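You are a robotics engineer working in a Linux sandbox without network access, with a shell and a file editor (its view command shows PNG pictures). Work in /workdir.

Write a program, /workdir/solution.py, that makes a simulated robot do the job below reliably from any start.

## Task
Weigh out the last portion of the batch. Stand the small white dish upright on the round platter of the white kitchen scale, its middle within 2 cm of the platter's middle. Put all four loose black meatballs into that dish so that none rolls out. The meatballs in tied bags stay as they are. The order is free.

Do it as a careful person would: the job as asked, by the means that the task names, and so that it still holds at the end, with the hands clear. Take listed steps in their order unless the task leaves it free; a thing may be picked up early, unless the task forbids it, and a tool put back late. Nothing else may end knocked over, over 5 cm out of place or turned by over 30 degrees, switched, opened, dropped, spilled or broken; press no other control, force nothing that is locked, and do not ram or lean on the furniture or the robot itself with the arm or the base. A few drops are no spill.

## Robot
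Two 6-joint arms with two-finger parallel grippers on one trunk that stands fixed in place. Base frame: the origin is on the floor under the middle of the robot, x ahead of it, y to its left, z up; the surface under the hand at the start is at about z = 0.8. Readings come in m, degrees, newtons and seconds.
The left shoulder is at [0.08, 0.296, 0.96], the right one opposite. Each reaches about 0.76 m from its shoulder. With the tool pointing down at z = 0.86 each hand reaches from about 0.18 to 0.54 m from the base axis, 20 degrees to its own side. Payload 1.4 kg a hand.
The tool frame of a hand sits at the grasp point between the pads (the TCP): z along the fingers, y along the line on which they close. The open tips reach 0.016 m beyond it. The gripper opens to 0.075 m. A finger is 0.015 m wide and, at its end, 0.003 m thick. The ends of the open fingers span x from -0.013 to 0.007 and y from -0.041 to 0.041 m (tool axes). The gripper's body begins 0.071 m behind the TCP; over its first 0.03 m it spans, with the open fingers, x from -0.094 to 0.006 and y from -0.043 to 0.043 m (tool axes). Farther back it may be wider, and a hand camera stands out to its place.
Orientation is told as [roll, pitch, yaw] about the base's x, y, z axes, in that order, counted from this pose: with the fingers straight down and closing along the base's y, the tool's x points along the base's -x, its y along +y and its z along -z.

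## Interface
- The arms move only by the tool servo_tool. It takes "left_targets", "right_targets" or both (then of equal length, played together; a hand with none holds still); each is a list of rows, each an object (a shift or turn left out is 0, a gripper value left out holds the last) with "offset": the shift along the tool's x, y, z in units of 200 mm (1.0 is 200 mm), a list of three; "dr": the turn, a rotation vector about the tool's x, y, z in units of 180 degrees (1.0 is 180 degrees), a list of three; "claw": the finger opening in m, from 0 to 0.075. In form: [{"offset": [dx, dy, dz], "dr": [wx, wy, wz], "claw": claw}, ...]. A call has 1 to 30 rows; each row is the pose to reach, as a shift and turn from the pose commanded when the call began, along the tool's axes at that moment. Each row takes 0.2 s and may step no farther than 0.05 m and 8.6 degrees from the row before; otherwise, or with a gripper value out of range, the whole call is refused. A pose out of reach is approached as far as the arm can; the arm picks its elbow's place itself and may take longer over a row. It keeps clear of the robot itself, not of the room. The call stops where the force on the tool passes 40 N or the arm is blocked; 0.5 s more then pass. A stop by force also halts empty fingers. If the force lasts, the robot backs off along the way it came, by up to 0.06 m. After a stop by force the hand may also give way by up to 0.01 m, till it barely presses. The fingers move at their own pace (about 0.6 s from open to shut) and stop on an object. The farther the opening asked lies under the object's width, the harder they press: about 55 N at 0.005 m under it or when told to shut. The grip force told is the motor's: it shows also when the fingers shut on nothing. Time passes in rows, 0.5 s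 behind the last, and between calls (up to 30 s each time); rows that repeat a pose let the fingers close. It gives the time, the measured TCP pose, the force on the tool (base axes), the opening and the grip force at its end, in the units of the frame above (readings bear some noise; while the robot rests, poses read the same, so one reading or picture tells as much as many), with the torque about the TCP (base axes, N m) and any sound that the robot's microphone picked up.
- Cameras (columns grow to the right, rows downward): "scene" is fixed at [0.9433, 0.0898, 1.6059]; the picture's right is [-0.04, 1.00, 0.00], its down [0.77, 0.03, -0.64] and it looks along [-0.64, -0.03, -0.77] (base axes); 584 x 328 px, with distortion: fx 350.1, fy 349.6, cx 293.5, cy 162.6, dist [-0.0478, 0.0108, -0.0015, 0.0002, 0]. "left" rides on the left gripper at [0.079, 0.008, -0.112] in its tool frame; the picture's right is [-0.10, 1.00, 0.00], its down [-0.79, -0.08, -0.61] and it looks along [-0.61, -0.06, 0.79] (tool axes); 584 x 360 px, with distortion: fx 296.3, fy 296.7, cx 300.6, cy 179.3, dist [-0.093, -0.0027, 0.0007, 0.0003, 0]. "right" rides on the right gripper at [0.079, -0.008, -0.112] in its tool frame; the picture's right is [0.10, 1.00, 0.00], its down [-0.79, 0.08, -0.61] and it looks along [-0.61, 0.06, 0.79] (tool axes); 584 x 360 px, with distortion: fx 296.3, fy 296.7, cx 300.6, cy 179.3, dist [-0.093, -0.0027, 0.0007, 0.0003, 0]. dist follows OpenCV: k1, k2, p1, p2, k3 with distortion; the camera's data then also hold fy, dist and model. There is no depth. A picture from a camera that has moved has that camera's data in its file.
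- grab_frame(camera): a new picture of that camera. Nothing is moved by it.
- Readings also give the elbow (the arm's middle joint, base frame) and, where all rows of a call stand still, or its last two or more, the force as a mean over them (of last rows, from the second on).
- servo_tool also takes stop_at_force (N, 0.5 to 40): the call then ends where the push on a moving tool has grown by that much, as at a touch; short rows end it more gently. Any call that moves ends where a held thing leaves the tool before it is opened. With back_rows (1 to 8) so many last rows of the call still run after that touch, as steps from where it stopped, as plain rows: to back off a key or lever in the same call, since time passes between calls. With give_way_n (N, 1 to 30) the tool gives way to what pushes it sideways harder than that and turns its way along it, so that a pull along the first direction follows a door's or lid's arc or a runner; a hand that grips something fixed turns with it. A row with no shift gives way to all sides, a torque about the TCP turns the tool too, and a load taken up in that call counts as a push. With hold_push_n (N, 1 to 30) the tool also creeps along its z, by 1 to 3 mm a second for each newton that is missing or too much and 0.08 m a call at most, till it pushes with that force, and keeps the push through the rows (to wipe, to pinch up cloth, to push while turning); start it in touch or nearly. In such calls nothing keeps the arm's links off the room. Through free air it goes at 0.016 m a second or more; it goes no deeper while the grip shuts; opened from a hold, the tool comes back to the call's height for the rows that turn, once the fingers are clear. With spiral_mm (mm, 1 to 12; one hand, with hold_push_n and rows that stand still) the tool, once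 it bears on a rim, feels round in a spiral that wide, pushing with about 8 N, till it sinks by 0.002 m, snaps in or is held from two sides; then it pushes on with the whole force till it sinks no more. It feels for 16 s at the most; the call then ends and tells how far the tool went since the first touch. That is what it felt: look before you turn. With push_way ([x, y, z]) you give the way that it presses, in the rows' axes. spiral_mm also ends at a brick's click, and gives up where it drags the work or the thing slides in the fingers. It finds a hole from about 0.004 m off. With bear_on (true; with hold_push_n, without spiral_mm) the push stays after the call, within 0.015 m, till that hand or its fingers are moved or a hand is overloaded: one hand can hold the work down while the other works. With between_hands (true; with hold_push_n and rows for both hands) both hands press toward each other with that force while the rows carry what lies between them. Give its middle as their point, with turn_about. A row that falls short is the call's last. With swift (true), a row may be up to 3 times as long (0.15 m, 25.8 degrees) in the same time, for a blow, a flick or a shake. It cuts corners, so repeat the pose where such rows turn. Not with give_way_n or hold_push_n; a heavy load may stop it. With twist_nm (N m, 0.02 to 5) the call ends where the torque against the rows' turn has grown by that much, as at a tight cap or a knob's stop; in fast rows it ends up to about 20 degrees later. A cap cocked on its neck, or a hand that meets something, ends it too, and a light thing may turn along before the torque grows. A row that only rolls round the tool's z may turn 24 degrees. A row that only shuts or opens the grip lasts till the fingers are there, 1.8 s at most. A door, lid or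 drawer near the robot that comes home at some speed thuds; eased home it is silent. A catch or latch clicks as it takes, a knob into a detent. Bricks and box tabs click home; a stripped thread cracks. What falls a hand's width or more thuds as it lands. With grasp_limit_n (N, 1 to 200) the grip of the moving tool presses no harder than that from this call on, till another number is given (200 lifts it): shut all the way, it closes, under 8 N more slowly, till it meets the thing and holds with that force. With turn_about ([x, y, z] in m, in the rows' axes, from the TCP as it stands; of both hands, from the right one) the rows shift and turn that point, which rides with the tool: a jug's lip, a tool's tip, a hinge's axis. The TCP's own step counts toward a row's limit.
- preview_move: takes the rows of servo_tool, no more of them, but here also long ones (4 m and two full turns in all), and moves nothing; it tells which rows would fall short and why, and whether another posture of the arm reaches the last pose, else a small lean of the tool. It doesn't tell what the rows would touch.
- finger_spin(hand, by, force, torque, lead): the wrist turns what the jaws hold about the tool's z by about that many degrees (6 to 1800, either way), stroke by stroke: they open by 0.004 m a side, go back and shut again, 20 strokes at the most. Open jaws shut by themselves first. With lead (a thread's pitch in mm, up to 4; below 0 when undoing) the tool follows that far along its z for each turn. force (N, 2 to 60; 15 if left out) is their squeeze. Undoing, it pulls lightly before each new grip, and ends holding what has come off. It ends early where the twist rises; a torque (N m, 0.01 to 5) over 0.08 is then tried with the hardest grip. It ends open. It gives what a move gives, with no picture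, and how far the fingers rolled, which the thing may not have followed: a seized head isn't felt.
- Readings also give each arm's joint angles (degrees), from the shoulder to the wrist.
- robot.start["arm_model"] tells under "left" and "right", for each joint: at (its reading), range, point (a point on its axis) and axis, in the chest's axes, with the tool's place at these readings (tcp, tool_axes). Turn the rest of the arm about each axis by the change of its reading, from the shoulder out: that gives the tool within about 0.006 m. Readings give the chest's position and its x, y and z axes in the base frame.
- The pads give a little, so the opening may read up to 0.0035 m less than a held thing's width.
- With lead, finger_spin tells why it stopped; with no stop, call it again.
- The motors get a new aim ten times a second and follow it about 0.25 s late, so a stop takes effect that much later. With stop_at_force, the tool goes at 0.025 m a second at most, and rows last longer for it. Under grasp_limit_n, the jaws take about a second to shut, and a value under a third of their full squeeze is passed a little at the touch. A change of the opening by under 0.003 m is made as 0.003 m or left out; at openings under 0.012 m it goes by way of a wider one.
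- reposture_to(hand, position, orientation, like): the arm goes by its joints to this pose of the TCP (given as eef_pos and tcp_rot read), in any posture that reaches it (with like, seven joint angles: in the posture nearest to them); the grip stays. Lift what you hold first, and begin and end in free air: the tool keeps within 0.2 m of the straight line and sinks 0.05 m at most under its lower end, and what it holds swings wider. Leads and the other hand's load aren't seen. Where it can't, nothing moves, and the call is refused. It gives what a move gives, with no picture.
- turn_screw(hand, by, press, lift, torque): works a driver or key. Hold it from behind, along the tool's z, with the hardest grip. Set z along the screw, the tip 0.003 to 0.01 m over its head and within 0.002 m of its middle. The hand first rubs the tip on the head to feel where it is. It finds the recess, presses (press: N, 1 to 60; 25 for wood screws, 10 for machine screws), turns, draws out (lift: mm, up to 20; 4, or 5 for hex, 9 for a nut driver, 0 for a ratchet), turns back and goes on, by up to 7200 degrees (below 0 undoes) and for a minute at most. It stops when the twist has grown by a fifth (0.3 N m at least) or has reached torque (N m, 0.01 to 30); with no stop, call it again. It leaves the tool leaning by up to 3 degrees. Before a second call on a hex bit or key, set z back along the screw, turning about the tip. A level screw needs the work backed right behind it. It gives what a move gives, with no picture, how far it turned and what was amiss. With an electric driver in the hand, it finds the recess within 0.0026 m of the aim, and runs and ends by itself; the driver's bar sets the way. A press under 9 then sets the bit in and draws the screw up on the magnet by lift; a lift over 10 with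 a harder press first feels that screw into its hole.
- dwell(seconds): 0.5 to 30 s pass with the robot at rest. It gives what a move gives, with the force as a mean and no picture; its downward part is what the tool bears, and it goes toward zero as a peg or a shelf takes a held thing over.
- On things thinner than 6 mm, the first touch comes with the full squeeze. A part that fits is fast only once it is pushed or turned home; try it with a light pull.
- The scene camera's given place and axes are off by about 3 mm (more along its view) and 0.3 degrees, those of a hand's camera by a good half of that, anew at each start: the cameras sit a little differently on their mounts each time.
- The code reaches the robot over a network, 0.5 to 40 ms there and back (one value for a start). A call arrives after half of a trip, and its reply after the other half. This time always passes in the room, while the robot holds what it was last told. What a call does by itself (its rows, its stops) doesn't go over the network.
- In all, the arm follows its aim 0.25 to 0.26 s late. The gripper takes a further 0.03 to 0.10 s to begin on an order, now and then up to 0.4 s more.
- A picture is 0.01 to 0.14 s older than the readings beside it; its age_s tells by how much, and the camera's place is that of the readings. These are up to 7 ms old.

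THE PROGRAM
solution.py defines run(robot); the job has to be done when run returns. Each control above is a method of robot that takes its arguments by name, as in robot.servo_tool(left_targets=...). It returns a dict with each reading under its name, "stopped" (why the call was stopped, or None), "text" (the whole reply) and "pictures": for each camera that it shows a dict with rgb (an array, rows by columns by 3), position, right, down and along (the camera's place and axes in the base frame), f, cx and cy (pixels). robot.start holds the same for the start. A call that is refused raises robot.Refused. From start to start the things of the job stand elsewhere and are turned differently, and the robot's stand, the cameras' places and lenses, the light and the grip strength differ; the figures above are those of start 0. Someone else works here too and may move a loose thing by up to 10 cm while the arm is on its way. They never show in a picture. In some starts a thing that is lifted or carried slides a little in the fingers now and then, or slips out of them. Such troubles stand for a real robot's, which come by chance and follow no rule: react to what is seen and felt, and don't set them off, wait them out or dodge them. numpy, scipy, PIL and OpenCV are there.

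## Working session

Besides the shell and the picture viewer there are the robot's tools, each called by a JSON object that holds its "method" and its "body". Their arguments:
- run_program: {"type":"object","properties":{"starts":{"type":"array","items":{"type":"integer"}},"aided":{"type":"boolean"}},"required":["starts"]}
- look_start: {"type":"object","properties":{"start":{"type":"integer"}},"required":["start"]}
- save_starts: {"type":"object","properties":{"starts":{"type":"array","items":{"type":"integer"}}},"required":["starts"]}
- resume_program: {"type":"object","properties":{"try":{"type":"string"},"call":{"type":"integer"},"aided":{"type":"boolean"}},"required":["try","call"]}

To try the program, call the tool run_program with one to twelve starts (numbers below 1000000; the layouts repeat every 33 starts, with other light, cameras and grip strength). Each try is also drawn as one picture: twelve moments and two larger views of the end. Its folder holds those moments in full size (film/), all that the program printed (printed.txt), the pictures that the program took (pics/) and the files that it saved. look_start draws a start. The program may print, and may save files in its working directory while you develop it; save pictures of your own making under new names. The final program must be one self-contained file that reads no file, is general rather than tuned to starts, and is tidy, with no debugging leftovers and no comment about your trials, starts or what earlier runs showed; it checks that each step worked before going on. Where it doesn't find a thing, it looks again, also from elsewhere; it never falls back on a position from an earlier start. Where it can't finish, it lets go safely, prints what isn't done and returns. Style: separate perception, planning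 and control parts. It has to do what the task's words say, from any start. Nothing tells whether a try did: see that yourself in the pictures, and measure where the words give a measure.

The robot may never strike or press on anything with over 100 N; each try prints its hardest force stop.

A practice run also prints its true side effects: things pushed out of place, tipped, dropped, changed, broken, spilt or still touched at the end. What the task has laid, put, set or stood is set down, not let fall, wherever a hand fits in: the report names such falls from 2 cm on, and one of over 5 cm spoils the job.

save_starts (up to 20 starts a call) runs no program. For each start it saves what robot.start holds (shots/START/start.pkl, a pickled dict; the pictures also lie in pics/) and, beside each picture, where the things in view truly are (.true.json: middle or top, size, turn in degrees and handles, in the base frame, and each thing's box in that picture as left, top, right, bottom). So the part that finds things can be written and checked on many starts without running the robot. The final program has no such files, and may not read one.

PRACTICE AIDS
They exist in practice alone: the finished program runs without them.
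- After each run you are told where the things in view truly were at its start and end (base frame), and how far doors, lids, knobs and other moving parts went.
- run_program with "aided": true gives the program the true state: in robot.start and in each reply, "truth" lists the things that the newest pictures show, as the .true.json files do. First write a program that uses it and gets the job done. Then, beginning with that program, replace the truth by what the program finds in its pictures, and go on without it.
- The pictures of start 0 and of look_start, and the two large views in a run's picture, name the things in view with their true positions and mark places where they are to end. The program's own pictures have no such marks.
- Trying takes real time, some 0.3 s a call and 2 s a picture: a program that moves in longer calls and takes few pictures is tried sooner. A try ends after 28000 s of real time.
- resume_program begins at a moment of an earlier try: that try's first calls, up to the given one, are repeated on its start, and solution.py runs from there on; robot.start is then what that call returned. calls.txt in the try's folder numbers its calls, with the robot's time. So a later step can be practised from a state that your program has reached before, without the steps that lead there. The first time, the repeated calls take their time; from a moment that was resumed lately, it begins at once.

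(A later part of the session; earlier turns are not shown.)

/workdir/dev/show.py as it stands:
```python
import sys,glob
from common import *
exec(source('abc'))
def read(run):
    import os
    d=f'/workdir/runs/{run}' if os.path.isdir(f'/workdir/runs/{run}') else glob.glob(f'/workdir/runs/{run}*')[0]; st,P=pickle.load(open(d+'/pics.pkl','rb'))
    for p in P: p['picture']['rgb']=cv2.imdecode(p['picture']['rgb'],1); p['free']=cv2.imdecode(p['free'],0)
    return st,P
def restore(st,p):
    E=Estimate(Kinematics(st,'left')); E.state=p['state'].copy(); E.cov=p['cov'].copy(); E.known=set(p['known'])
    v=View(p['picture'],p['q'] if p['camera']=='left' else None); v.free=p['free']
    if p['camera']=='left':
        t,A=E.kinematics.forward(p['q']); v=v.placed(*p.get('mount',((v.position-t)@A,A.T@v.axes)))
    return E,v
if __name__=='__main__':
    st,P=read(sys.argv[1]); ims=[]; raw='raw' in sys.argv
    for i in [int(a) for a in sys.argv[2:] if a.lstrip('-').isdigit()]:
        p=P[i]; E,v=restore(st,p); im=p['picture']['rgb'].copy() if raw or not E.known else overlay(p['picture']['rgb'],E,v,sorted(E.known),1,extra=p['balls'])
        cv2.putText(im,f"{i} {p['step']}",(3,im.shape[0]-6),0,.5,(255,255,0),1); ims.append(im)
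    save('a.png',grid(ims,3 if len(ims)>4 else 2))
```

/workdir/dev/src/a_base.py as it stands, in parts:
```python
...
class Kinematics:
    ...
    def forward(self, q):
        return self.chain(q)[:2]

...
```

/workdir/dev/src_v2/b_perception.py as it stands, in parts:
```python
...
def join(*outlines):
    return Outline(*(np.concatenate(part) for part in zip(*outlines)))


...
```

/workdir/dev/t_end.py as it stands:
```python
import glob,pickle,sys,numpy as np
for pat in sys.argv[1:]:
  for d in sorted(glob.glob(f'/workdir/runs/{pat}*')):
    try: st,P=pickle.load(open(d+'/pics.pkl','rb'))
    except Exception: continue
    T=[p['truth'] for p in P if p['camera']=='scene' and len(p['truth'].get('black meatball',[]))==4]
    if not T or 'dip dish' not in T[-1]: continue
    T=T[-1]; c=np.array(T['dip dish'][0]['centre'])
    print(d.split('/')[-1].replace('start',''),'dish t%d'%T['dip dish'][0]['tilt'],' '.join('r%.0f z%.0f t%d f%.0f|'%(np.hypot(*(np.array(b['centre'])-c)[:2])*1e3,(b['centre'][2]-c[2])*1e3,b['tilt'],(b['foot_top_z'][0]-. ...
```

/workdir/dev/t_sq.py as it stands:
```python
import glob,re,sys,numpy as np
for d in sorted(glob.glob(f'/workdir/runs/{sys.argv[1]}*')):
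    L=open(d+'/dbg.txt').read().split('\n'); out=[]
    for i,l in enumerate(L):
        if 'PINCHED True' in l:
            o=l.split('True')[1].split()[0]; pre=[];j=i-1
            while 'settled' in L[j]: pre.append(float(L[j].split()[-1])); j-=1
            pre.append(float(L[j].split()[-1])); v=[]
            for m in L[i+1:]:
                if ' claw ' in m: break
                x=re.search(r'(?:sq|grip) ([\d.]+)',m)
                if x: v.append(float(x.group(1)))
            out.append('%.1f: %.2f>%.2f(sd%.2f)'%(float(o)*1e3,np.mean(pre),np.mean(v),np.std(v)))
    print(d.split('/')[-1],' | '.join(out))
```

```bash
cd /workdir/runs && ls 057_start32 010_start7 && cat 057_start32/printed.txt && cd ../dev && python3 t_end.py 057 010 045 033 052 && python3 t_sq.py 057; cat common.py
```

```text
010_start7:
calls.txt
dbg.txt
film
film.png
pics
pics.pkl
printed.txt
solution.py

057_start32:
calls.txt
dbg.txt
film
film.png
pics
pics.pkl
printed.txt
solution.py
Setback: the ball is not where it was.
Done: the dish stands on the platter with all the meatballs.
057_23 dish t0 r18 z6 t38 f1| r19 z7 t40 f1| r19 z6 t4 f7| r23 z6 t56 f-1|
057_26 dish t0 r15 z6 t39 f1| r15 z6 t49 f-2| r22 z7 t27 f2| r21 z6 t0 f8|
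057_27 dish t0 r20 z7 t40 f1| r16 z6 t39 f0| r21 z7 t28 f3| r21 z6 t0 f8|
057_28 dish t0 r18 z6 t37 f2| r21 z6 t1 f8| r17 z6 t0 f8| r21 z7 t20 f3|
057_29 dish t0 r19 z7 t32 f0| r21 z6 t0 f8| r20 z6 t46 f-2| r21 z6 t0 f8|
057_30 dish t0 r19 z6 t106 f1| r19 z6 t40 f1| r22 z6 t0 f8| r17 z6 t0 f8|
057_31 dish t0 r20 z6 t63 f1| r20 z6 t46 f-1| r22 z6 t46 f1| r20 z6 t0 f8|
057_32 dish t0 r21 z7 t13 f6| r21 z5 t49 f2| r17 z6 t46 f1| r17 z6 t0 f8|
010_0 dish t0 r16 z6 t39 f1| r20 z6 t42 f1| r21 z5 t55 f-3| r22 z6 t2 f8|
010_12 dish t0 r19 z7 t9 f6| r21 z7 t27 f3| r14 z6 t0 f8| r22 z6 t1 f8|
010_25 dish t0 r21 z6 t0 f8| r21 z6 t45 f-1| r22 z7 t34 f2| r19 z6 t0 f8|
010_3 dish t0 r19 z7 t42 f-1| r19 z6 t0 f8| r17 z6 t43 f-1| r22 z6 t0 f8|
010_7 dish t0 r21 z5 t50 f-2| r17 z6 t45 f-1| r22 z6 t0 f8| r17 z6 t40 f0|
010_8 dish t0 r16 z6 t0 f8| r17 z6 t0 f8| r22 z7 t22 f3| r22 z6 t48 f0|
045_15 dish t0 r19 z6 t40 f0| r14 z5 t50 f-2| r19 z6 t0 f8| r21 z6 t0 f8|
045_16 dish t0 r17 z6 t0 f8| r13 z4 t103 f3| r21 z6 t5 f7| r143 z-41 t49 f-49|
045_17 dish t0 r19 z6 t39 f1| r22 z6 t1 f8| r19 z3 t103 f0| r20 z7 t32 f1|
045_18 dish t0 r10 z7 t42 f-1| r284 z-42 t103 f-43| r23 z6 t39 f1| r22 z6 t2 f8|
045_19 dish t0 r18 z6 t40 f0| r16 z4 t86 f7| r20 z6 t67 f1| r21 z6 t0 f8|
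045_20 dish t0 r17 z6 t0 f8| r21 z7 t14 f5| r19 z7 t23 f4| r22 z6 t2 f8|
045_21 dish t0 r21 z6 t37 f0| r16 z6 t1 f8| r18 z6 t46 f2| r20 z6 t47 f1|
045_22 dish t0 r20 z6 t39 f1| r20 z6 t0 f8| r20 z7 t35 f3| r19 z4 t149 f0|
045_23 dish t0 r21 z6 t37 f2| r19 z4 t106 f4| r18 z6 t0 f8| r21 z4 t60 f-1|
045_24 dish t0 r21 z6 t41 f0| r20 z4 t98 f4| r21 z6 t3 f7| r19 z6 t46 f2|
033_1 dish t0 r21 z8 t20 f5| r21 z7 t31 f1| r16 z6 t0 f8| r21 z6 t0 f8|
033_10 dish t0 r19 z6 t37 f2| r20 z6 t0 f8| r20 z6 t3 f7| r20 z6 t0 f8|
033_11 dish t0 r18 z6 t39 f1| r18 z6 t0 f8| r20 z6 t0 f8| r21 z6 t2 f8|
033_13 dish t0 r20 z7 t32 f1| r22 z6 t3 f8| r15 z6 t1 f8| r17 z6 t45 f0|
033_14 dish t0 r19 z6 t0 f8| r22 z6 t3 f7| r16 z6 t0 f8| r21 z6 t4 f7|
033_2 dish t0 r20 z6 t39 f1| r21 z6 t4 f7| r22 z6 t2 f8| r21 z6 t0 f8|
033_4 dish t0 r19 z7 t30 f3| r21 z6 t8 f7| r21 z5 t46 f-2| r20 z6 t0 f8|
033_5 dish t0 r18 z6 t0 f8| r19 z5 t69 f2| r21 z6 t0 f8| r21 z6 t0 f8|
033_6 dish t0 r19 z6 t41 f0| r22 z6 t45 f-1| r21 z2 t107 f-2| r16 z6 t47 f1|
033_9 dish t0 r22 z7 t34 f0| r14 z4 t85 f7| r20 z6 t41 f-1| r19 z7 t16 f4|
052_16 dish t0 r17 z7 t17 f5| r21 z6 t0 f8| r18 z6 t1 f8| r19 z6 t5 f7|
052_23 dish t0 r18 z6 t40 f0| r20 z6 t33 f2| r16 z6 t0 f8| r21 z6 t0 f8|
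052_24 dish t0 r16 z6 t0 f8| r22 z6 t1 f8| r19 z6 t0 f8| r22 z7 t8 f6|
057_start23 22.6: 2.17>2.26(sd0.38) | 27.0: 1.17>1.04(sd0.33) | 24.2: 0.97>0.76(sd0.39) | 23.2: 1.07>1.40(sd0.36)
057_start26 25.2: 1.13>1.03(sd0.28) | 24.5: 1.13>1.01(sd0.24) | 27.1: 1.27>0.80(sd0.34) | 23.5: 1.50>1.30(sd0.30)
057_start27 24.4: 1.87>1.75(sd0.34) | 24.4: 1.27>1.42(sd0.29) | 28.1: 1.17>0.77(sd0.29) | 23.3: 1.17>1.20(sd0.24)
057_start28 24.1: 1.33>1.46(sd0.26) | 25.8: 2.20>2.08(sd0.31) | 24.1: 1.00>0.77(sd0.23) | 23.8: 1.03>0.81(sd0.31)
057_start29 26.8: 1.27>1.28(sd0.13) | 23.2: 1.30>1.34(sd0.16) | 24.1: 1.33>1.16(sd0.31) | 23.4: 1.27>0.96(sd0.27)
057_start30 23.8: 1.93>1.40(sd0.36) | 27.7: 1.07>1.16(sd0.16) | 23.9: 0.97>1.13(sd0.29) | 23.4: 1.30>1.37(sd0.29)
057_start31 23.0: 1.90>1.54(sd0.28) | 22.7: 1.23>1.88(sd0.33) | 28.1: 1.00>0.81(sd0.29) | 22.7: 1.67>1.38(sd0.31)
057_start32 23.4: 1.70>1.18(sd0.22) | 25.5: 2.30>2.18(sd0.16) | 21.6: 2.77>3.04(sd0.34) | 24.2: 1.10>0.82(sd0.36)
import pickle, json, numpy as np, cv2
def load(s):
    return pickle.load(open(f'/workdir/shots/{s}/start.pkl','rb'))
def truth(s):
    out={}
    for c in ('scene','left','right'):
        for t in json.load(open(f'/workdir/shots/{s}/pics/000_{c}.true.json'))['things']:
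            out[(t['name'],tuple(t['centre']))]=t
    return list(out.values())
def save(name,rgb): cv2.imwrite('/workdir/view/'+name,np.ascontiguousarray(rgb[...,::-1]))
def grid(ims,nc):
    h=max(i.shape[0] for i in ims); w=max(i.shape[1] for i in ims)
    nr=(len(ims)+nc-1)//nc
    G=np.zeros((nr*h,nc*w,3),np.uint8)
    for k,i in enumerate(ims):
        G[k//nc*h:k//nc*h+i.shape[0],k%nc*w:k%nc*w+i.shape[1]]=i
    return G
def zoom(im,box,k,gain=1.0):
    c=im[box[1]:box[3],box[0]:box[2]].astype(np.float32)
    return np.clip(cv2.resize(c,None,fx=k,fy=k,interpolation=cv2.INTER_CUBIC)*gain,0,255).astype(np.uint8)
def things(s):
    T=truth(s); g=lambda n:[np.array(t['centre']) for t in T if t['name']==n]
    pl=g('scale platter')[0]
    return dict(dish=g('dip dish')[0]+[0,0,.015],platter=pl+[0,0,.004],balls=np.array(g('black meatball')),tray=pl+[.194,.26,.015])
def ticks(im,box,k,step=20):
    for x in range(-(-box[0]//step)*step,box[2],step):
        X=int((x-box[0]+.5)*k); cv2.line(im,(X,0),(X,im.shape[0]),(0,160,255),1); cv2.putText(im,str(x),(X+2,12),0,.4,(255,255,0),1)
    for y in range(-(-box[1]//step)*step,box[3],step):
        Y=int((y-box[1]+.5)*k); cv2.line(im,(0,Y),(im.shape[1],Y),(0,160,255),1); cv2.putText(im,str(y),(2,Y-2),0,.4,(255,255,0),1)
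    return im
def source(parts='ab'):
    import glob
    return '\n'.join(open(f).read() for f in sorted(glob.glob('/workdir/dev/src/*.py')) if f.split('/')[-1][0] in parts)
def overlay(rgb,E,view,names,k=2,box=None,gain=1.0,extra=()):
    cam,P,_=E.edges(view,names); uv=cam.project(P); vis=E.in_sight(cam,P)
    box=box or (0,0,rgb.shape[1],rgb.shape[0]); box=[int(max(0,b)) for b in box]
    rgb=rgb.copy(); edge=cv2.morphologyEx(view.free,cv2.MORPH_GRADIENT,np.ones((2,2)))>0; rgb[edge]=(0,90,200)
    im=zoom(rgb,box,k,gain)
    for p,v in zip((uv-box[:2]+.5)*k-.5,vis):
        if abs(p).max()<5000: cv2.circle(im,tuple(np.round(p).astype(int)),1,(0,255,0) if v else (255,0,0),-1)
    for e in extra:
        p=(cam.project(e)-box[:2]+.5)*k-.5
        if abs(p).max()<5000: cv2.circle(im,tuple(np.round(p).astype(int)),int(cam.scale(e)*.013*k),(255,255,0),1)
    return im
```

```bash
cd /workdir/runs && grep -n -v "settled\|claw" 057_start32/dbg.txt | sed -n 60,175p | cut -c1-210
```

```text
84:  79.4 LOOK #11 left arm [-0.1  0.7 -0.3] 0.1deg d[-0.2, 0.1, 0.1] d0.98 
85:  80.8   move left [480.4 -83.8 871.4] miss [-1.5 -0.1 -1.2] F [-6.8, 6.5, -1.3] open 0.0234 sq 1.0 sag [ 0.  -0.1 -0.1 -0.3  0.2  0.1]
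86:  81.9   move left [484.3 -84.7 863. ] miss [-0.   1.4 -1.3] F [-6.4, 4.9, -0.3] open 0.0234 sq 1.2 sag [ 0.1  0.1 -0.6  0.1  0.1 -0. ]
87:  81.9   LANDED [-0.1  1.4 -1.4] ang 0.9 F [-6.4, 4.9, -0.3]
89:  85.2   move left [472.3 -75.1 905.8] miss [ 0.4 -0.4 -0.1] F [4.8, -4.2, 0.0] open 0.0325 sq 0.1 sag [ 0.1 -0.3  0.2 -0.1  0.2  0.1]
90:  85.2 == survey call 64
91:  88.2   move left [ 354.   158.2 1022.2] miss [ 0.8 -0.2  0.9] F [4.0, -1.9, 1.4] open 0.0325 sq 0.0 sag [-0.1  0.2 -0.   0.3 -0.2  0.1]
93:  89.1 LOOK #12 scene arm [ 0.1 -0.1  0.1] 0.1deg d[1.4, -0.2, -0.1] d0.78 s0.75 t0.74 
94:  89.1 LOOK #13 left arm [ 1.4 -2.6  2. ] 0.2deg  f0.81 / s0.86 t0.90 
95:  89.1   balls tray [[572, 115, 814], [544, 171, 815], [537, 229, 814]]
96:  89.1   in dish [[16, -8]]
97:  89.1 == take_ball call 68
98:  89.1   plan take_ball at [572.2 114.6 814.5] off [-1.3  6.8  6.1] tilt 36 lean 0 open 44 room 5.8 q [ 14.  67.  40.  61.  59. -63.]
100:  96.9   move left [570.4 162.4 877.7] miss [ 3.   0.2 -1.3] F [9.6, -2.1, 0.0] open 0.0437 sq 0.0 sag [ 0.  -0.6  0.9  0.1 -0.2 -0. ]
101:  96.9 LOOK #14 left arm [-1.6 -2.1 -0.1] 0.5deg b[1.3, 0.5, 0.0] b0.84 s0.86 t0.69 
102:  96.9   plan take_ball at [573.6 115.1 814.5] off [-1.4  7.1  5.7] tilt 39 lean 0 open 44 room 5.1 q [ 12.  65.  43.  58.  55. -63.]
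103: 100.8   move left [567.6 170.1 878.5] miss [-1.5  0.6  0. ] F [-9.0, -0.7, -2.4] open 0.0437 sq 0.0 sag [ 0.   0.  -0.2  0.2 -0.2  0.2]
104: 103.1   move left [573.8 140.9 842.9] miss [-1.1 -0.8  0.7] F [-0.8, 1.0, 0.4] open 0.0437 sq 0.0 sag [ 0.1 -0.2  0.3 -0.2  0.4  0.2]
105: 103.1 LOOK #15 left arm [ 1.9 -0.3 -0.3] 0.3deg b[-0.3, 0.0, -0.1] b0.75 s0.55 t0.55 
106: 105.0   move left [575.3 126.7 824.3] miss [-0.5 -0.5  1. ] F [-1.3, -0.4, 1.3] open 0.0437 sq 0.0 sag [ 0.   0.3 -0.5  0.4  0.3  0.2]
107: 106.1   move left [578.  121.7 816.4] miss [ 1.3 -0.1  0.1] F [-2.1, 0.9, 0.8] open 0.0437 sq 0.1 sag [ 0.  -0.1  0.2  0.1  0.2  0.3]
108: 106.1   LANDED [ 1.1 -0.1  0.1] ang 0.4 F [-2.1, 0.9, 0.8]
119: 116.3   PINCHED True 0.0255 dq [ 0.1  0.1  0.  -0.1  0.2  0.4]
120: 118.2   move left [573.7 122.7 852.2] miss [ -3.9   1.4 -18.1] F [14.2, -2.1, 0.1] open 0.0255 sq 1.9 sag [-0.  -2.8  1.7 -1.1 -0.1 -0. ]
121: 118.2 == serve_ball call 87
122: 118.2   spot [ -7.7 -18.4  33.1] held [-2.  -0.   7.8]
123: 118.2   plan serve_ball at [464.2 -83.4 838.2] off [ -7.4 -13.7  39.7] tilt 27 lean 24 open 34 room 5.7 q [ 45.  51.  59.  50.  80. -89.]
124: 126.4   move left [459.  -74.6 929.5] miss [ 0.7 -1.   2.3] F [0.6, 0.1, 2.4] open 0.0255 sq 2.4 sag [-0.1  0.4 -0.4  0.7 -0.2 -0.1]
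125: 126.4 LOOK #16 left arm [-1.4  2.9 -1.9] 0.4deg d[-0.2, 3.4, 0.1] d0.79 s0.85 
126: 128.4   move left [463.4 -80.3 892.6] miss [ 0.3  2.1 -1.8] F [0.6, 0.1, 1.3] open 0.0255 sq 2.2 sag [ 0.2  0.1 -0.3  0.1  0.   0.1]
127: 128.4 LOOK #17 left arm [-0.4 -0.1  0.3] 0.3deg d[0.1, 0.4, 0.0] d0.72 s0.82 
128: 129.7   move left [463.3 -84.3 877.1] miss [-1.6  1.2 -4.3] F [1.7, -0.4, 0.7] open 0.0255 sq 2.2 sag [ 0.1 -0.6  0.4 -0.8  0.1  0.2]
129: 130.9   move left [464.4 -86.7 872.8] miss [-1.4  1.1 -0.1] F [-4.3, 4.3, -0.7] open 0.0255 sq 2.2 sag [ 0.1  0.  -0.3 -0.4  0.1  0.2]
130: 130.9   LANDED [-1.5  1.1 -0.2] ang 1.0 F [-4.3, 4.3, -0.7]
132: 134.1   move left [460.7 -77.6 915.4] miss [-0.6 -1.6 -0.7] F [0.4, -1.1, -1.7] open 0.0343 sq 0.1 sag [-0.1 -0.2 -0.2  0.  -0.1 -0. ]
133: 134.1 == survey call 95
134: 137.9   move left [ 349.5  177.8 1019.7] miss [0.5 0.4 1.5] F [6.2, -4.1, 3.0] open 0.0343 sq 0.1 sag [-0.   0.2  0.1 -0.  -0.2  0.2]
136: 139.0 LOOK #18 scene arm [ 0.  -0.1  0.1] 0.1deg d[0.3, -1.2, -0.0] d0.89 s0.75 t0.72 
137: 139.0 LOOK #19 left arm [ 0.8 -2.7  1.1] 0.9deg d[2.6, -2.2, 0.2] d0.90 s0.68 t0.78 
138: 139.0   balls tray [[543, 171, 815], [536, 229, 814]]
139: 139.0   in dish [[-6, -20], [16, -8]]
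140: 139.0 == take_ball call 99
141: 139.0   plan take_ball at [543.3 170.6 814.5] off [-3.7  1.   8.4] tilt 12 lean 0 open 44 room 7.9 q [15. 65. 40. 67. 90. -1.]
143: 143.3   move left [531.  177.3 888.1] miss [ 0.  -0.1  3.5] F [3.8, -1.7, 2.6] open 0.0445 sq 0.0 sag [-0.  -0.2  1.2 -0.9 -0.1 -0. ]
144: 143.3 LOOK #20 left arm [ 3.8 -3.   8.7] 1.0deg b[-3.9, -0.3, -0.2] b1.00 t0.56 
145: 143.3   plan take_ball at [539.4 170.3 814.3] off [-3.7  1.   8.4] tilt 12 lean 0 open 44 room 7.6 q [15. 63. 47. 64. 90. -2.]
146: 144.7   move left [519.8 181.2 867.3] miss [-3.4  1.1 -8.5] F [-2.5, -0.2, -2.8] open 0.0445 sq 0.0 sag [-0.   0.4 -2.2  1.2 -0.1  0.1]
147: 146.6   move left [532.1 177.3 842.3] miss [ 1.4 -0.8  2.1] F [-10.5, 2.4, 0.0] open 0.0445 sq 0.1 sag [-0.1  0.1 -0.5  0.3 -0.2  0. ]
148: 146.6 LOOK #21 left arm [ 1.3 -2.6 -1.5] 0.8deg  b0.10 t0.54 / t0.54 MISSED {'ball'}
149: 146.6 LOOK #22 scene arm [ 0.  0. -0.] 0.0deg d[-2.0, 2.3, 0.0] d0.86 s0.75 t0.71 
150: 146.6 SETBACK the ball is not where it was < move_ball take_ball reach_for confirm
151: 146.6 == recover call 106
152: 149.3   move left [530.6 177.3 891.7] miss [-1.3 -0.1 -0.4] F [3.0, -0.8, -1.6] open 0.0445 sq 0.1 sag [-0.1  0.  -0.1 -0.2 -0.1  0.2]
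153: 149.3 == survey call 107
154: 151.9   move left [ 345.5  169.2 1012.9] miss [-2.3  1.1 -1. ] F [-1.5, 2.0, -3.8] open 0.0445 sq 0.0 sag [-0.   0.  -0.3 -0.3 -0.1 -0.1]
156: 152.8 LOOK #23 scene arm [ 0. -0.  0.] 0.0deg d[-0.2, -0.0, 0.0] d0.89 s0.75 t0.72 
157: 152.8 LOOK #24 left arm [-2.   5.2 -3.1] 0.6deg  f0.83 / s0.85 t0.87 
158: 152.8   balls tray [[544, 171, 814], [538, 229, 815]]
159: 152.8   in dish [[-6, -22], [16, -10]]
160: 152.8 == take_ball call 111
161: 152.8   plan take_ball at [537.5 228.7 814.5] off [-3.4 -0.1  8.6] tilt 9 lean 0 open 44 room 6.3 q [ 8. 61. 49. 65. 92.  8.]
163: 157.2   move left [527.3 231.2 883.6] miss [3.1 1.  2.7] F [4.2, 0.2, 3.3] open 0.0439 sq 0.0 sag [ 0.1  0.1  0.6  0.2 -0.1  0.1]
164: 157.2 LOOK #25 left arm [-2.5  0.3 -2.5] 0.5deg b[-0.4, 0.4, -0.0] b1.00 t0.80 
165: 157.2   plan take_ball at [537.1 229.2 814.5] off [-3.4 -0.1  8.6] tilt 9 lean 0 open 44 room 5.8 q [ 8. 62. 46. 68. 92.  8.]
166: 158.9   move left [522.9 228.4 880.9] miss [-3.3 -1.8 -2.6] F [-8.3, 1.8, -1.1] open 0.0439 sq 0.1 sag [-0.2 -0.4  0.4 -0.5 -0.   0. ]
167: 160.7   move left [531.8 231.2 847.1] miss [-0.1  0.8 -0.7] F [-3.3, 0.4, 1.3] open 0.0439 sq 0.1 sag [ 0.   0.3 -0.7  0.5  0.  -0.1]
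168: 160.7 LOOK #26 left arm [-1.4  0.4 -1.2] 0.1deg b[-0.1, 0.0, -0.0] b1.00 t0.79 
169: 162.0   move left [536.1 229.6 831.8] miss [ 0.2 -0.4 -0. ] F [-6.8, 1.8, 0.3] open 0.0439 sq 0.0 sag [-0.  -0.7  1.2 -0.8 -0.  -0.1]
170: 163.2   move left [537.2 229.5 822.9] miss [-0.1 -0.6 -0.2] F [-2.4, 0.4, 1.1] open 0.0439 sq 0.0 sag [-0.1  0.2 -0.5  0.4 -0.  -0.2]
171: 163.2   LANDED [-0.1 -0.6 -0.1] ang 0.8 F [-2.4, 0.4, 1.1]
188: 179.6   PINCHED True 0.0216 dq [-0.1  0.4 -0.5  0.2  0.   0. ]
189: 181.8   move left [536.6 229.9 878.2] miss [-1.  -0.4  2.1] F [8.7, -2.1, 1.4] open 0.0216 sq 2.6 sag [-0.   0.4 -0.6  0.2  0.2 -0. ]
190: 181.8 == serve_ball call 136
191: 181.8   spot [ 7.7 18.6 29.8] held [-1.9 -0.   7.6]
192: 181.8   plan serve_ball at [466.8 -81.2 838.6] off [ 7.4 23.7 35.9] tilt 27 lean 12 open 31 room 4.3 q [ 39.  57.  46.  60.  75. -64.]
193: 189.2   move left [478.4 -34.9 926.2] miss [-0.4  0.3  0.9] F [-0.4, 1.2, -0.5] open 0.0216 sq 2.7 sag [ 0.  -0.5  1.1 -0.9  0.1  0. ]
194: 189.2 LOOK #27 left arm [ 2.6  1.7 -1.4] 0.6deg d[-0.7, -3.4, 0.0] d0.95 s0.72 
195: 191.7   move left [478.5 -50.  891.2] miss [ 0.6 -0.3 -0.9] F [6.2, -3.7, 2.2] open 0.0216 sq 3.1 sag [ 0.1 -0.3  0.5 -0.2  0.3  0.1]
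196: 191.7 LOOK #28 left arm [-0.2 -0.4  0.2] 0.1deg d[-0.5, -0.8, 0.0] d0.92 s0.75 
197: 193.1   move left [478.5 -53.8 880.2] miss [-0.1 -0.2  1.3] F [0.2, 1.2, 2.4] open 0.0216 sq 3.5 sag [ 0.1 -0.1  0.5 -0.3  0.3  0.2]
198: 194.3   move left [478.9 -55.1 869.3] miss [-0.2  0.9 -0.9] F [-1.2, 0.4, 0.9] open 0.0216 sq 3.3 sag [ 0.1 -0.5  0.9 -0.8  0.2  0.1]
199: 194.3   LANDED [-0.2  0.9 -1. ] ang 0.3 F [-1.2, 0.4, 0.9]
201: 197.5   move left [475.1 -44.4 911.7] miss [-1.  -0.4 -1.8] F [1.2, -1.7, -1.6] open 0.0307 sq 0.1 sag [-0.1 -0.5  0.4 -0.4 -0.2  0. ]
202: 197.5 == survey call 144
203: 200.5   move left [ 348.2  177.7 1020.9] miss [ 0.5 -0.2  1.5] F [4.6, -1.9, 3.2] open 0.0307 sq 0.1 sag [-0.2  0.2  0.1  0.1 -0.3 -0.1]
205: 201.6 LOOK #29 scene arm [ 0.   0.1 -0.3] 0.1deg d[0.4, 3.9, 0.1] d0.97 s0.75 t0.72 
206: 201.6 LOOK #30 left arm [ 0.5 -2.2  2.1] 0.6deg d[1.9, -1.4, 0.1] f0.57 / d0.92 s0.68 t0.76 
207: 201.6   balls tray [[545, 170, 814]]
208: 201.6   in dish [[16, -8], [-4, -22], [10, 18]]
209: 201.6 == take_ball call 148
210: 201.6   plan take_ball at [544.6 170.5 814.5] off [-3.7  1.   8.4] tilt 12 lean 0 open 44 room 7.9 q [15. 65. 41. 67. 90. -1.]
212: 206.0   move left [528.  177.8 886.8] miss [-1.9 -0.2  3.5] F [0.5, -0.3, 1.5] open 0.0439 sq 0.1 sag [-0.1 -0.6  2.  -1.9 -0.   0.3]
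213: 206.0 LOOK #31 left arm [0.5 2.4 2.5] 1.1deg  b0.17 t0.46 / t0.46 MISSED {'ball'}
214: 206.0 LOOK #32 scene arm [-0. -0. -0.] 0.0deg d[-1.8, 2.0, 0.0] b[0.3, -0.2, -0.0] b1.00 d0.95 s0.75 t0.71 
215: 206.0   plan take_ball at [544.9 170.3 814.5] off [-4.1  1.1  8.2] tilt 15 lean 0 open 44 room 7.5 q [15. 61. 49. 60. 89. -2.]
216: 207.7   move left [524.5 176.2 877.3] miss [-1.5 -0.4 -2.7] F [-9.3, 2.5, -4.7] open 0.0439 sq 0.1 sag [-0.2  0.8 -1.7  1.  -0.1  0.1]
217: 209.7   move left [538.1 172.7 843. ] miss [ 2.8 -1.5 -0.9] F [2.3, -0.3, 2.6] open 0.0439 sq 0.1 sag [-0.1 -0.3  0.2  0.3  0.2  0.1]
218: 209.7 LOOK #33 left arm [-0.8 -0.4 -2.6] 1.3deg b[-0.2, 0.2, -0.3] b1.00 t0.85 
219: 211.3   move left [538.7 174.3 826.4] miss [-1.8  0.8 -2.4] F [-8.4, 1.3, 0.7] open 0.0439 sq 0.0 sag [-0.1  0.1 -1.   0.7  0.1 -0.1]
220: 212.4   move left [541.9 172.6 822.3] miss [-0.8 -0.3  2.1] F [-10.4, 2.5, -0.8] open 0.0439 sq 0.0 sag [-0.2 -0.1  0.1 -0.3  0.1  0. ]
221: 212.4   LANDED [-0.9 -0.3  2. ] ang 1.4 F [-10.4, 2.5, -0.8]
233: 223.1   PINCHED True 0.0242 dq [-0.1  0.1  0.  -0.5 -0.1  0.1]
234: 225.1   move left [540.1 173.1 865.2] miss [ -3.7   0.5 -11.3] F [9.4, -3.0, 0.4] open 0.0242 sq 0.4 sag [-0.  -1.1 -0.7  0.2  0.2 -0.2]
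237: 227.1 == serve_ball call 171
238: 227.1   spot [-18.5   7.8  29.9] held [-0.6  0.  10. ]
239: 227.1   plan serve_ball at [466.3 -81.2 839. ] off [-22.6   9.9  38.8] tilt 24 lean 0 open 33 room 4.3 q [44. 58. 42. 62. 97. 14.]
240: 231.9   move left [437.9 -56.9 932. ] miss [ 1.6 -1.4  2.3] F [-0.4, 1.1, -1.5] open 0.0242 sq 0.7 sag [ 0.  -0.3  1.1 -0.3  0.1  0.1]
243: 233.9 LOOK #34 left arm [-1.2  2.2 -2.2] 0.7deg d[1.8, -2.1, 0.1] d0.96 t0.60 
244: 236.3   move left [446.  -63.2 896.2] miss [-1.2  0.7 -0.8] F [-1.0, -0.3, 1.4] open 0.0242 sq 0.9 sag [-0.   0.1 -0.1  0.1 -0.1 -0.2]
245: 236.3 LOOK #35 left arm [-1.2 -0.7  0.1] 0.4deg d[-0.4, 0.4, 0.0] d0.97 s0.83 t0.65 
246: 237.7   move left [449.9 -64.3 882.3] miss [-1.   0.1 -1.7] F [-0.7, 0.4, 0.8] open 0.0242 sq 0.5 sag [-0.1  0.1 -0.3  0.2 -0.2 -0.3]
247: 238.9   move left [452.7 -66.  874.1] miss [-0.2 -0.5 -1.2] F [-2.6, 2.0, 0.2] open 0.0242 sq 0.6 sag [-0.1 -1.3  2.2 -1.4 -0.1 -0.3]
248: 238.9   LANDED [-0.2 -0.6 -1.4] ang 0.9 F [-2.6, 2.0, 0.2]
252: 244.2   move left [442.6 -58.9 920. ] miss [-0.4  1.4  1. ] F [3.8, -3.8, 1.2] open 0.0330 sq 0.0 sag [ 0.1 -0.  -0.3  0.1  0.2 -0.1]
253: 244.2 == survey call 183
254: 247.0   move left [ 353.   159.7 1023.8] miss [-0.6 -0.3  1.2] F [-3.3, 0.3, -2.4] open 0.0330 sq 0.1 sag [ 0.   0.3 -0.1  0.1  0.2 -0. ]
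```

```bash
cd /workdir && cat solution.py && sed -n 135,146p runs/057_start32/calls.txt | cut -c1-160; sed -n 168,176p runs/057_start32/calls.txt | cut -c1-160
```

```text
def run(robot):
    robot.dwell(seconds=1.0)
135 179.6 s dwell
136 181.8 s servo_tool
137 189.2 s servo_tool
138 189.2 s grab_frame
139 191.7 s servo_tool
140 191.7 s grab_frame
141 193.1 s servo_tool
142 194.3 s servo_tool
143 195.2 s servo_tool
144 197.5 s servo_tool
145 200.5 s servo_tool
146 201.6 s servo_tool
168 223.1 s dwell
169 225.1 s servo_tool
170 226.1 s dwell
171 227.1 s dwell
172 231.9 s servo_tool
173 232.9 s dwell
174 233.9 s dwell
175 234.0 s grab_frame
176 236.3 s servo_tool
```

{"method": "resume_program", "body": {"try": "057_start32", "call": 138, "aided": true}}

```text
start 32: the program ran to its end; ended at 191 s after 1 calls; force stops 0; side effects: meatball is still touched; picture: runs/062_start32/film.png
truly, at the start (base frame, m): dip dish middle [0.344, 0.16, 0.815], turned 142.0 degrees; scale platter middle [0.465, -0.08, 0.834], turned -90.0 degrees; black meatball middle [0.546, 0.17, 0.814], turned -14.0 degrees; black meatball middle [0.575, 0.115, 0.814], turned -173.0 degrees; black meatball middle [0.539, 0.229, 0.814], turned 145.0 degrees; black meatball middle [0.588, 0.226, 0.815], turned -56.0 degrees; light key middle [0.349, -0.136, 0.828], slid to -0.0 (shut 0.0, open 0.001); tare key middle [0.349, -0.114, 0.828], slid to -0.0 (shut 0.0, open 0.001); power key middle [0.349, -0.092, 0.828], slid to -0.0 (shut 0.0, open 0.001); kitchen scale middle [0.43, -0.08, 0.816], turned -90.0 degrees; tied meatball bag middle [0.662, -0.267, 0.839], turned -90.0 degrees; zip bag of flour middle [0.543, -0.53, 0.828], turned -76.0 degrees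; zip bag of flour middle [0.551, -0.536, 0.82], turned -83.0 degrees; zip bag of flour middle [0.559, -0.542, 0.812], turned -93.0 degrees; pack of plastic bags middle [0.669, -0.413, 0.811], turned -92.0 degrees; zip bag of flour middle [0.567, -0.546, 0.804], turned -86.0 degrees
truly, at the end (base frame, m): dip dish middle [0.469, -0.083, 0.853], turned 54.0 degrees; scale platter middle [0.465, -0.08, 0.834], turned -90.0 degrees; black meatball middle [0.546, 0.17, 0.814], turned -14.0 degrees; black meatball middle [0.461, -0.103, 0.858], turned 130.0 degrees; black meatball middle [0.476, -0.045, 0.924], turned 41.0 degrees; black meatball middle [0.484, -0.091, 0.859], turned -61.0 degrees; kitchen scale middle [0.43, -0.08, 0.816], turned -90.0 degrees; power key middle [0.349, -0.092, 0.828], slid to -0.0 (shut 0.0, open 0.001); tare key middle [0.349, -0.114, 0.828], slid to -0.0 (shut 0.0, open 0.001); light key middle [0.349, -0.136, 0.828], slid to -0.0 (shut 0.0, open 0.001); open plastic bag middle [0.703, -0.13, 0.833]; steel tray middle [0.659, 0.18, 0.824], turned -93.0 degrees; tied meatball bag middle [0.662, -0.267, 0.839], turned -90.0 degrees; zip bag of flour middle [0.543, -0.53, 0.828], turned -76.0 degrees; tied meatball bag middle [0.734, -0.266, 0.835], turned -93.0 degrees; zip bag of flour middle [0.551, -0.536, 0.82], turned -83.0 degrees
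truly, parts that move: light key slides from 0 (shut) to 1 (open) mm: -0 at the start, -0 to -0 on the way, -0 at the end; tare key slides from 0 (shut) to 1 (open) mm: -0 at the start, -0 to -0 on the way, -0 at the end; power key slides from 0 (shut) to 1 (open) mm: -0 at the start, -0 to -0 on the way, -0 at the end
```

```bash
cd /workdir/dev && cat > t_held.py <<'E'
from show import *
import re
for pat in sys.argv[1:]:
  for d in sorted(glob.glob(f'/workdir/runs/{pat}*')):
    try: st,P=read(d.split('/')[-1])
    except Exception as e: continue
    out=[]; last=None
    for i,p in enumerate(P):
        if p['camera']!='left' or p.get('step')!='serve_ball' : 
            continue
        try: E,v=restore(st,p); tcp,A=E.arm().forward(p['q'])
        except Exception as e: print(e); break
        B=[(np.array(b['centre'])-tcp)@A for b in p['truth'].get('black meatball',[])]
        if not B: continue
        b=min(B,key=np.linalg.norm)
        if last!=i-1: out.append('|')
        last=i
        out.append('(%.0f %.0f %.0f o%.0f)'%(*(b*1e3),p['opening']*1e3))
    print(d.split('/')[-1].replace('start',''),' '.join(out))
E
python3 t_held.py 057 010 045 033 052
```

```text
057_23 | (-1 0 7 o23) (-1 -0 6 o23) | (-6 -1 10 o27) (-6 -0 11 o27) | (-6 1 10 o24) (-5 1 9 o24) | (-3 -1 5 o23) (-3 0 4 o23)
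057_26 | (-7 3 6 o25) (-7 2 6 o25) | (-2 4 6 o24) (-3 5 6 o24) | (-5 4 14 o27) (-5 5 13 o27) | (-6 2 11 o24) (-6 1 10 o24)
057_27 | (-1 -2 5 o24) (-1 -1 5 o24) | (-2 6 6 o24) (-2 5 4 o24) | (-4 -2 9 o28) (-3 -3 8 o28) | (0 -1 5 o23) (-0 -0 4 o23)
057_28 | (-6 2 3 o24) (-5 2 3 o24) | (-1 1 10 o26) (-2 1 11 o26) | (-2 2 8 o24) (-2 1 7 o24) | (-4 0 9 o24) (-4 -0 8 o24)
057_29 | (-8 8 12 o27) (-9 8 12 o27) | (-6 -5 11 o23) (-6 -5 10 o23) | (-10 -4 10 o24) (-9 -5 9 o24) | (-10 4 11 o23) (-11 4 11 o23)
057_30 | (-3 -3 5 o24) (-3 -2 5 o24) | (-0 -3 7 o28) (-0 -3 7 o28) | (-5 -1 4 o24) (-5 -1 5 o24) | (-1 -2 10 o23) (-1 -1 9 o23)
057_31 | (-5 -0 6 o23) (-5 0 7 o23) | (-3 1 10 o23) (-3 1 8 o23) | (-3 -1 7 o28) (-3 -0 7 o28) | (-3 3 3 o23) (-2 3 2 o23)
057_32 | (-7 1 12 o23) (-7 2 12 o23) | (0 4 11 o26) (-0 4 11 o26) | (-1 3 8 o22) (-0 3 8 o22) | (-4 0 11 o24) (-5 -0 12 o24)
010_0 | (-3 1 12 o19) (-4 1 11 o19) | (-6 -2 13 o19) (-6 -3 12 o19) | (-5 -1 14 o24) (-4 -1 15 o24) | (-2 4 10 o19) (-2 3 11 o19)
010_12 | (-2 2 6 o20) (-1 4 5 o20) | (-1 -0 9 o24) (-0 0 9 o24) | (1 -6 3 o20) (3 -4 0 o20) | (0 3 7 o19) (-1 4 7 o19)
010_25 | (-2 2 14 o22) (-3 2 14 o22) | (-3 1 8 o20) (-3 1 7 o20) | (0 2 14 o19) (4 0 11 o19) | (0 2 8 o21) (1 2 9 o21)
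010_3 | (-5 -0 8 o20) (-4 -0 8 o20) | (6 -1 14 o22) (7 -1 14 o22) | (-2 2 11 o24) (-2 1 11 o24) | (-2 -0 6 o22) (-1 -0 5 o22)
010_7 | (-4 2 5 o22) (-3 1 5 o22) | (-3 1 11 o24) (-3 1 12 o24) | (-4 1 8 o23) (-5 2 8 o23) | (-3 1 4 o21) (-4 1 4 o21)
010_8 | (1 0 3 o20) (-0 0 4 o20) | (1 -4 5 o20) (2 -4 6 o20) | (1 -4 10 o23) (1 -3 10 o23) | (2 0 7 o19) (3 1 5 o19)
045_15 | (1 2 3 o23) (1 2 3 o23) | (-2 -4 7 o24) (-1 -4 6 o24) | (-0 -4 8 o29) (-0 -3 7 o29) | (9 1 15 o20) (8 2 15 o20)
045_16 | (-4 2 8 o28) (-3 2 8 o28) | (0 0 7 o23) (0 1 7 o23) | (-3 2 8 o24) (-2 3 7 o24)
045_17 | (-1 -1 11 o24) (-1 -2 11 o24) | (-3 -1 10 o26) (-3 -1 10 o26) | (-3 -0 8 o17) (-4 -0 8 o17) | (-6 -0 7 o22) (-5 -1 7 o22)
045_18 | (-8 -0 13 o22) (-8 -0 12 o22) | (-2 -3 13 o23) (-2 -2 12 o23) | (2 3 14 o21) (2 3 14 o21)
045_19 | (-5 5 10 o26) (-4 5 9 o26) | (-3 2 6 o22) (-2 2 5 o22) | (2 6 8 o22) (4 8 7 o22) | (-9 3 7 o24) (-8 1 5 o24)
045_20 | (-6 -1 10 o24) (-6 -0 10 o24) | (-4 1 11 o23) (-6 1 11 o23) | (-2 6 14 o26) (-1 7 14 o26) | (1 6 17 o23) (0 7 16 o23)
045_21 | (-2 -2 5 o23) (-2 -1 6 o23) | (-3 -4 8 o22) (-3 -3 7 o22) | (-0 -1 9 o27) (-1 -1 8 o27) | (1 2 7 o23) (1 3 6 o23)
045_22 | (-1 3 10 o24) (-1 4 10 o24) | (-8 4 5 o24) (-8 4 5 o24) | (1 4 10 o28) (2 4 10 o28) | (-0 4 5 o22) (0 5 5 o22)
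045_23 | (-0 0 4 o18) (-0 -0 4 o18) | (-5 -0 7 o24) (-5 -0 7 o24) | (-1 -1 9 o23) (-1 -1 8 o23) | (3 -1 17 o20) (3 -0 17 o20)
045_24 | (-1 -1 10 o21) (-1 -1 10 o21) | (-6 -3 7 o23) (-4 -1 7 o23) | (-2 5 5 o23) (-2 3 3 o23)
033_1 | (-7 7 8 o22) (-8 5 9 o22) | (-10 -1 11 o25) (-9 -1 11 o25) | (-8 0 11 o20) (-9 0 10 o20) | (-6 4 9 o20) (-6 5 9 o20)
033_10 | (-1 1 7 o21) (-1 2 8 o21) | (-6 2 8 o21) (-5 2 8 o21) | (-4 -2 14 o26) (-4 -2 14 o26) | (-4 -1 7 o20) (-3 -2 6 o20)
033_11 | (-3 -3 6 o20) (-3 -4 6 o20) | (-1 -3 8 o21) (-0 -3 7 o21) | (-1 -3 9 o19) (-1 -3 9 o19) | (-1 -2 9 o22) (-1 -2 9 o23)
033_13 | (-0 -0 9 o24) (-1 -0 9 o24) | (-0 -2 7 o20) (1 -3 7 o20) | (-5 -3 4 o21) (-5 -2 4 o21) | (1 1 4 o20) (1 0 5 o20)
033_14 | (-3 3 8 o23) (-3 3 8 o23) | (-7 1 6 o17) (-7 -0 6 o17) | (-6 1 9 o20) (-5 1 9 o20) | (-0 2 10 o20) (-0 2 11 o20)
033_2 | (-0 0 11 o22) (0 1 11 o22) | (-3 -2 11 o24) (-3 -2 10 o24) | (-5 -0 9 o22) (-6 -0 8 o22) | (-4 2 6 o22) (-4 2 5 o22)
033_4 | (-5 2 10 o20) (-4 1 9 o20) | (-6 0 6 o21) (-6 1 5 o21) | (-2 2 11 o24) (-2 2 12 o24) | (-2 3 10 o20) (-2 3 10 o20)
033_5 | (2 -2 7 o24) (1 -2 8 o24) | (0 -2 8 o17) (-0 -1 8 o17) | (-2 3 6 o20) (-1 1 6 o20) | (-4 3 9 o22) (-2 2 7 o22)
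033_6 | (-5 1 11 o19) (-5 0 11 o19) | (-1 -1 6 o23) (0 -1 5 o23) | (2 -1 15 o20) (1 -1 14 o20) | (5 2 11 o21) (5 2 11 o21)
033_9 | (-6 -0 12 o23) (-6 1 12 o23) | (-4 -2 10 o25) (-4 -2 10 o25) | (-1 -3 11 o20) (0 -1 10 o20) | (-2 -0 11 o22) (-1 1 9 o22)
052_16 | (-3 2 8 o25) (-3 2 8 o25) | (-3 2 5 o20) (-3 0 5 o20) | (-6 0 7 o21) (-5 1 6 o21) | (-3 1 6 o18) (-3 1 5 o18)
052_23 | (-1 -0 4 o21) (-1 -0 3 o21) | (-5 -1 7 o21) (-4 1 7 o21) | (-8 -1 9 o24) (-8 -1 9 o24) | (0 -1 7 o20) (-0 -1 7 o20)
052_24 | (-2 -1 8 o20) (-2 -1 7 o20) | (-3 -3 5 o20) (-4 -3 5 o20) | (-4 -2 9 o23) (-4 -2 10 o23) | (0 1 10 o20) (-0 1 9 o20)
```

```bash
cd /workdir/runs && grep -n "==\|SETBACK\|claw\|LANDED\|MISSED" 010_start7/dbg.txt | cut -c1-120 | head -70; wc -l 010_start7/calls.txt
```

```text
2:   4.0 == survey call 1
8:   6.0 == take_dish call 4
10:  10.1   claw 0.028 -> 0.0276 grip 0.1
19:  17.9   LANDED [ 0.1  0.3 -0.9] ang 0.5 F [0.1, 0.4, 2.3]
20:  19.8   claw 0.000 -> 0.0034 grip 28.4
24:  21.3 == stand_dish call 15
35:  32.0   LANDED [ 1.1 -1.5  2.2] ang 0.5 F [4.5, -2.5, 0.3]
36:  33.2   claw 0.020 -> 0.0204 grip 0.0
38:  35.3 == survey call 24
40:  39.2   claw 0.075 -> 0.0747 grip 0.0
45:  39.2 == take_ball call 28
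47:  42.3   claw 0.044 -> 0.0438 grip 0.1
56:  51.0   LANDED [0.7 0.3 1.1] ang 0.3 F [-0.6, -0.3, 0.7]
57:  53.4   claw 0.000 -> 0.0221 grip 5.6
59:  55.9 == serve_ball call 38
69:  68.7   LANDED [-0.8  0.9 -4. ] ang 0.7 F [5.1, -5.2, -0.2]
70:  69.6   claw 0.030 -> 0.0301 grip 0.0
72:  71.8 == survey call 47
74:  76.1   claw 0.075 -> 0.0750 grip 0.0
79:  76.1 == take_ball call 51
81:  81.0   claw 0.044 -> 0.0451 grip 0.0
90:  91.1   LANDED [-0.1 -0.6 -0.6] ang 0.5 F [-12.1, 1.8, -0.3]
91:  93.2   claw 0.000 -> 0.0236 grip 6.3
93:  95.6 == serve_ball call 61
103: 106.2   LANDED [2.1 0.9 1.7] ang 0.9 F [3.8, -3.2, 0.9]
104: 107.8   claw 0.032 -> 0.0317 grip 0.0
106: 109.7 == survey call 70
108: 114.4   claw 0.075 -> 0.0748 grip 0.0
113: 114.4 == take_ball call 74
115: 117.9   claw 0.044 -> 0.0438 grip 0.1
123: 125.7   LANDED [-0.8 -0.3  1.6] ang 0.6 F [-0.5, 0.9, 0.9]
124: 128.0   claw 0.000 -> 0.0229 grip 3.1
126: 130.3 == serve_ball call 83
136: 144.1   LANDED [-0.1 -0.1  4.1] ang 0.4 F [-1.9, 1.5, -1.9]
137: 145.3   claw 0.031 -> 0.0309 grip 0.1
139: 147.2 == survey call 92
141: 151.7   claw 0.075 -> 0.0749 grip 0.1
146: 151.7 == take_ball call 96
148: 155.4   claw 0.044 -> 0.0450 grip 0.1
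157: 164.6   LANDED [ 0.2 -0.  -0.3] ang 0.3 F [-3.8, -0.8, 0.6]
158: 167.0   claw 0.000 -> 0.0206 grip 6.7
160: 169.3 == serve_ball call 106
169: 181.7   LANDED [ 3.4 -3.2  4.4] ang 0.7 F [1.0, -1.5, 2.8]
170: 182.6   claw 0.029 -> 0.0286 grip 0.1
172: 184.9 == survey call 114
174: 188.9   claw 0.075 -> 0.0750 grip 0.0
118 010_start7/calls.txt
```

```bash
cd /workdir/runs && cat 010_start7/calls.txt | awk '{printf "%s:%s%s ", $1,$2,substr($4,1,1)}'; echo; sed -n 222,250p 057_start32/dbg.txt | cut -c1-150
```

```text
1:4.0s 2:6.0s 3:6.0g 4:8.2g 5:10.1s 6:11.9s 7:11.9g 8:13.4s 9:15.3s 10:15.3g 11:16.9s 12:17.9s 13:19.8s 14:21.3s 15:21.4g 16:25.7s 17:25.7g 18:27.1s 19:28.6s 20:29.8s 21:30.7s 22:32.0s 23:33.2s 24:35.3s 25:37.9s 26:39.2s 27:39.3g 28:39.8g 29:42.3s 30:45.1s 31:45.1g 32:46.4s 33:48.3s 34:48.4g 35:50.1s 36:51.0s 37:53.4s 38:55.9s 39:62.7s 40:62.7g 41:64.9s 42:64.9g 43:66.6s 44:67.7s 45:68.7s 46:69.6s 47:71.8s 48:74.8s 49:76.1s 50:76.2g 51:76.2g 52:81.0s 53:84.1s 54:84.1g 55:86.2s 56:88.1s 57:88.2g 58:90.0s 59:91.1s 60:93.2s 61:95.6s 62:99.9s 63:100.0g 64:102.3s 65:102.4g 66:103.9s 67:105.3s 68:106.2s 69:107.8s 70:109.7s 71:113.1s 72:114.4s 73:114.4g 74:114.5g 75:117.9s 76:120.5s 77:120.5g 78:121.9s 79:123.9s 80:123.9g 81:125.7s 82:128.0s 83:130.3s 84:137.2s 85:137.3g 86:139.5s 87:139.5g 88:141.3s 89:142.8s 90:144.1s 91:145.3s 92:147.2s 93:150.0s 94:151.7s 95:151.8g 96:151.8g 97:155.4s 98:158.3s 99:158.3g 100:160.0s 101:161.9s 102:161.9g 103:163.7s 104:164.6s 105:167.0s 106:169.3s 107:176.4s 108:176.4g 109:178.6s 110:178.6g 111:180.2s 112:181.7s 113:182.6s 114:184.9s 115:187.5s 116:188.9s 117:188.9g 118:188.9g 
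 213.3   claw 0.034 -> 0.0341 grip 0.1
 214.6   claw 0.032 -> 0.0309 grip 0.1
 215.3   claw 0.028 -> 0.0281 grip 0.0
 216.2   claw 0.032 -> 0.0320 grip 0.0
 217.4   claw 0.029 -> 0.0291 grip 0.2
 218.2   claw 0.027 -> 0.0260 grip 0.0
 219.1   claw 0.030 -> 0.0299 grip 0.0
 220.3   claw 0.027 -> 0.0270 grip 0.0
 221.1   claw 0.024 -> 0.0242 grip 1.3
 222.1   settled 0.0242 grip 0.9
 223.1   settled 0.0242 grip 1.1
 223.1   PINCHED True 0.0242 dq [-0.1  0.1  0.  -0.5 -0.1  0.1]
 225.1   move left [540.1 173.1 865.2] miss [ -3.7   0.5 -11.3] F [9.4, -3.0, 0.4] open 0.0242 sq 0.4 sag [-0.  -1.1 -0.7  0.2  0.2 -0.2]
 226.1   settled 0.0242 grip 0.4
 227.1   settled 0.0242 grip 1.5
 227.1 == serve_ball call 171
 227.1   spot [-18.5   7.8  29.9] held [-0.6  0.  10. ]
 227.1   plan serve_ball at [466.3 -81.2 839. ] off [-22.6   9.9  38.8] tilt 24 lean 0 open 33 room 4.3 q [44. 58. 42. 62. 97. 14.]
 231.9   move left [437.9 -56.9 932. ] miss [ 1.6 -1.4  2.3] F [-0.4, 1.1, -1.5] open 0.0242 sq 0.7 sag [ 0.  -0.3  1.1 -0.3  0.1  0.1]
 232.9   settled 0.0242 grip 0.9
 233.9   settled 0.0242 grip 0.8
 233.9 LOOK #34 left arm [-1.2  2.2 -2.2] 0.7deg d[1.8, -2.1, 0.1] d0.96 t0.60 
 236.3   move left [446.  -63.2 896.2] miss [-1.2  0.7 -0.8] F [-1.0, -0.3, 1.4] open 0.0242 sq 0.9 sag [-0.   0.1 -0.1  0.1 -0.1 -0.2]
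 236.3 LOOK #35 left arm [-1.2 -0.7  0.1] 0.4deg d[-0.4, 0.4, 0.0] d0.97 s0.83 t0.65 
 237.7   move left [449.9 -64.3 882.3] miss [-1.   0.1 -1.7] F [-0.7, 0.4, 0.8] open 0.0242 sq 0.5 sag [-0.1  0.1 -0.3  0.2 -0.2 -0.3]
 238.9   move left [452.7 -66.  874.1] miss [-0.2 -0.5 -1.2] F [-2.6, 2.0, 0.2] open 0.0242 sq 0.6 sag [-0.1 -1.3  2.2 -1.4 -0.1 -0.3]
 238.9   LANDED [-0.2 -0.6 -1.4] ang 0.9 F [-2.6, 2.0, 0.2]
 239.9   settled 0.0242 grip 1.5
 240.9   settled 0.0242 grip 0.8
```

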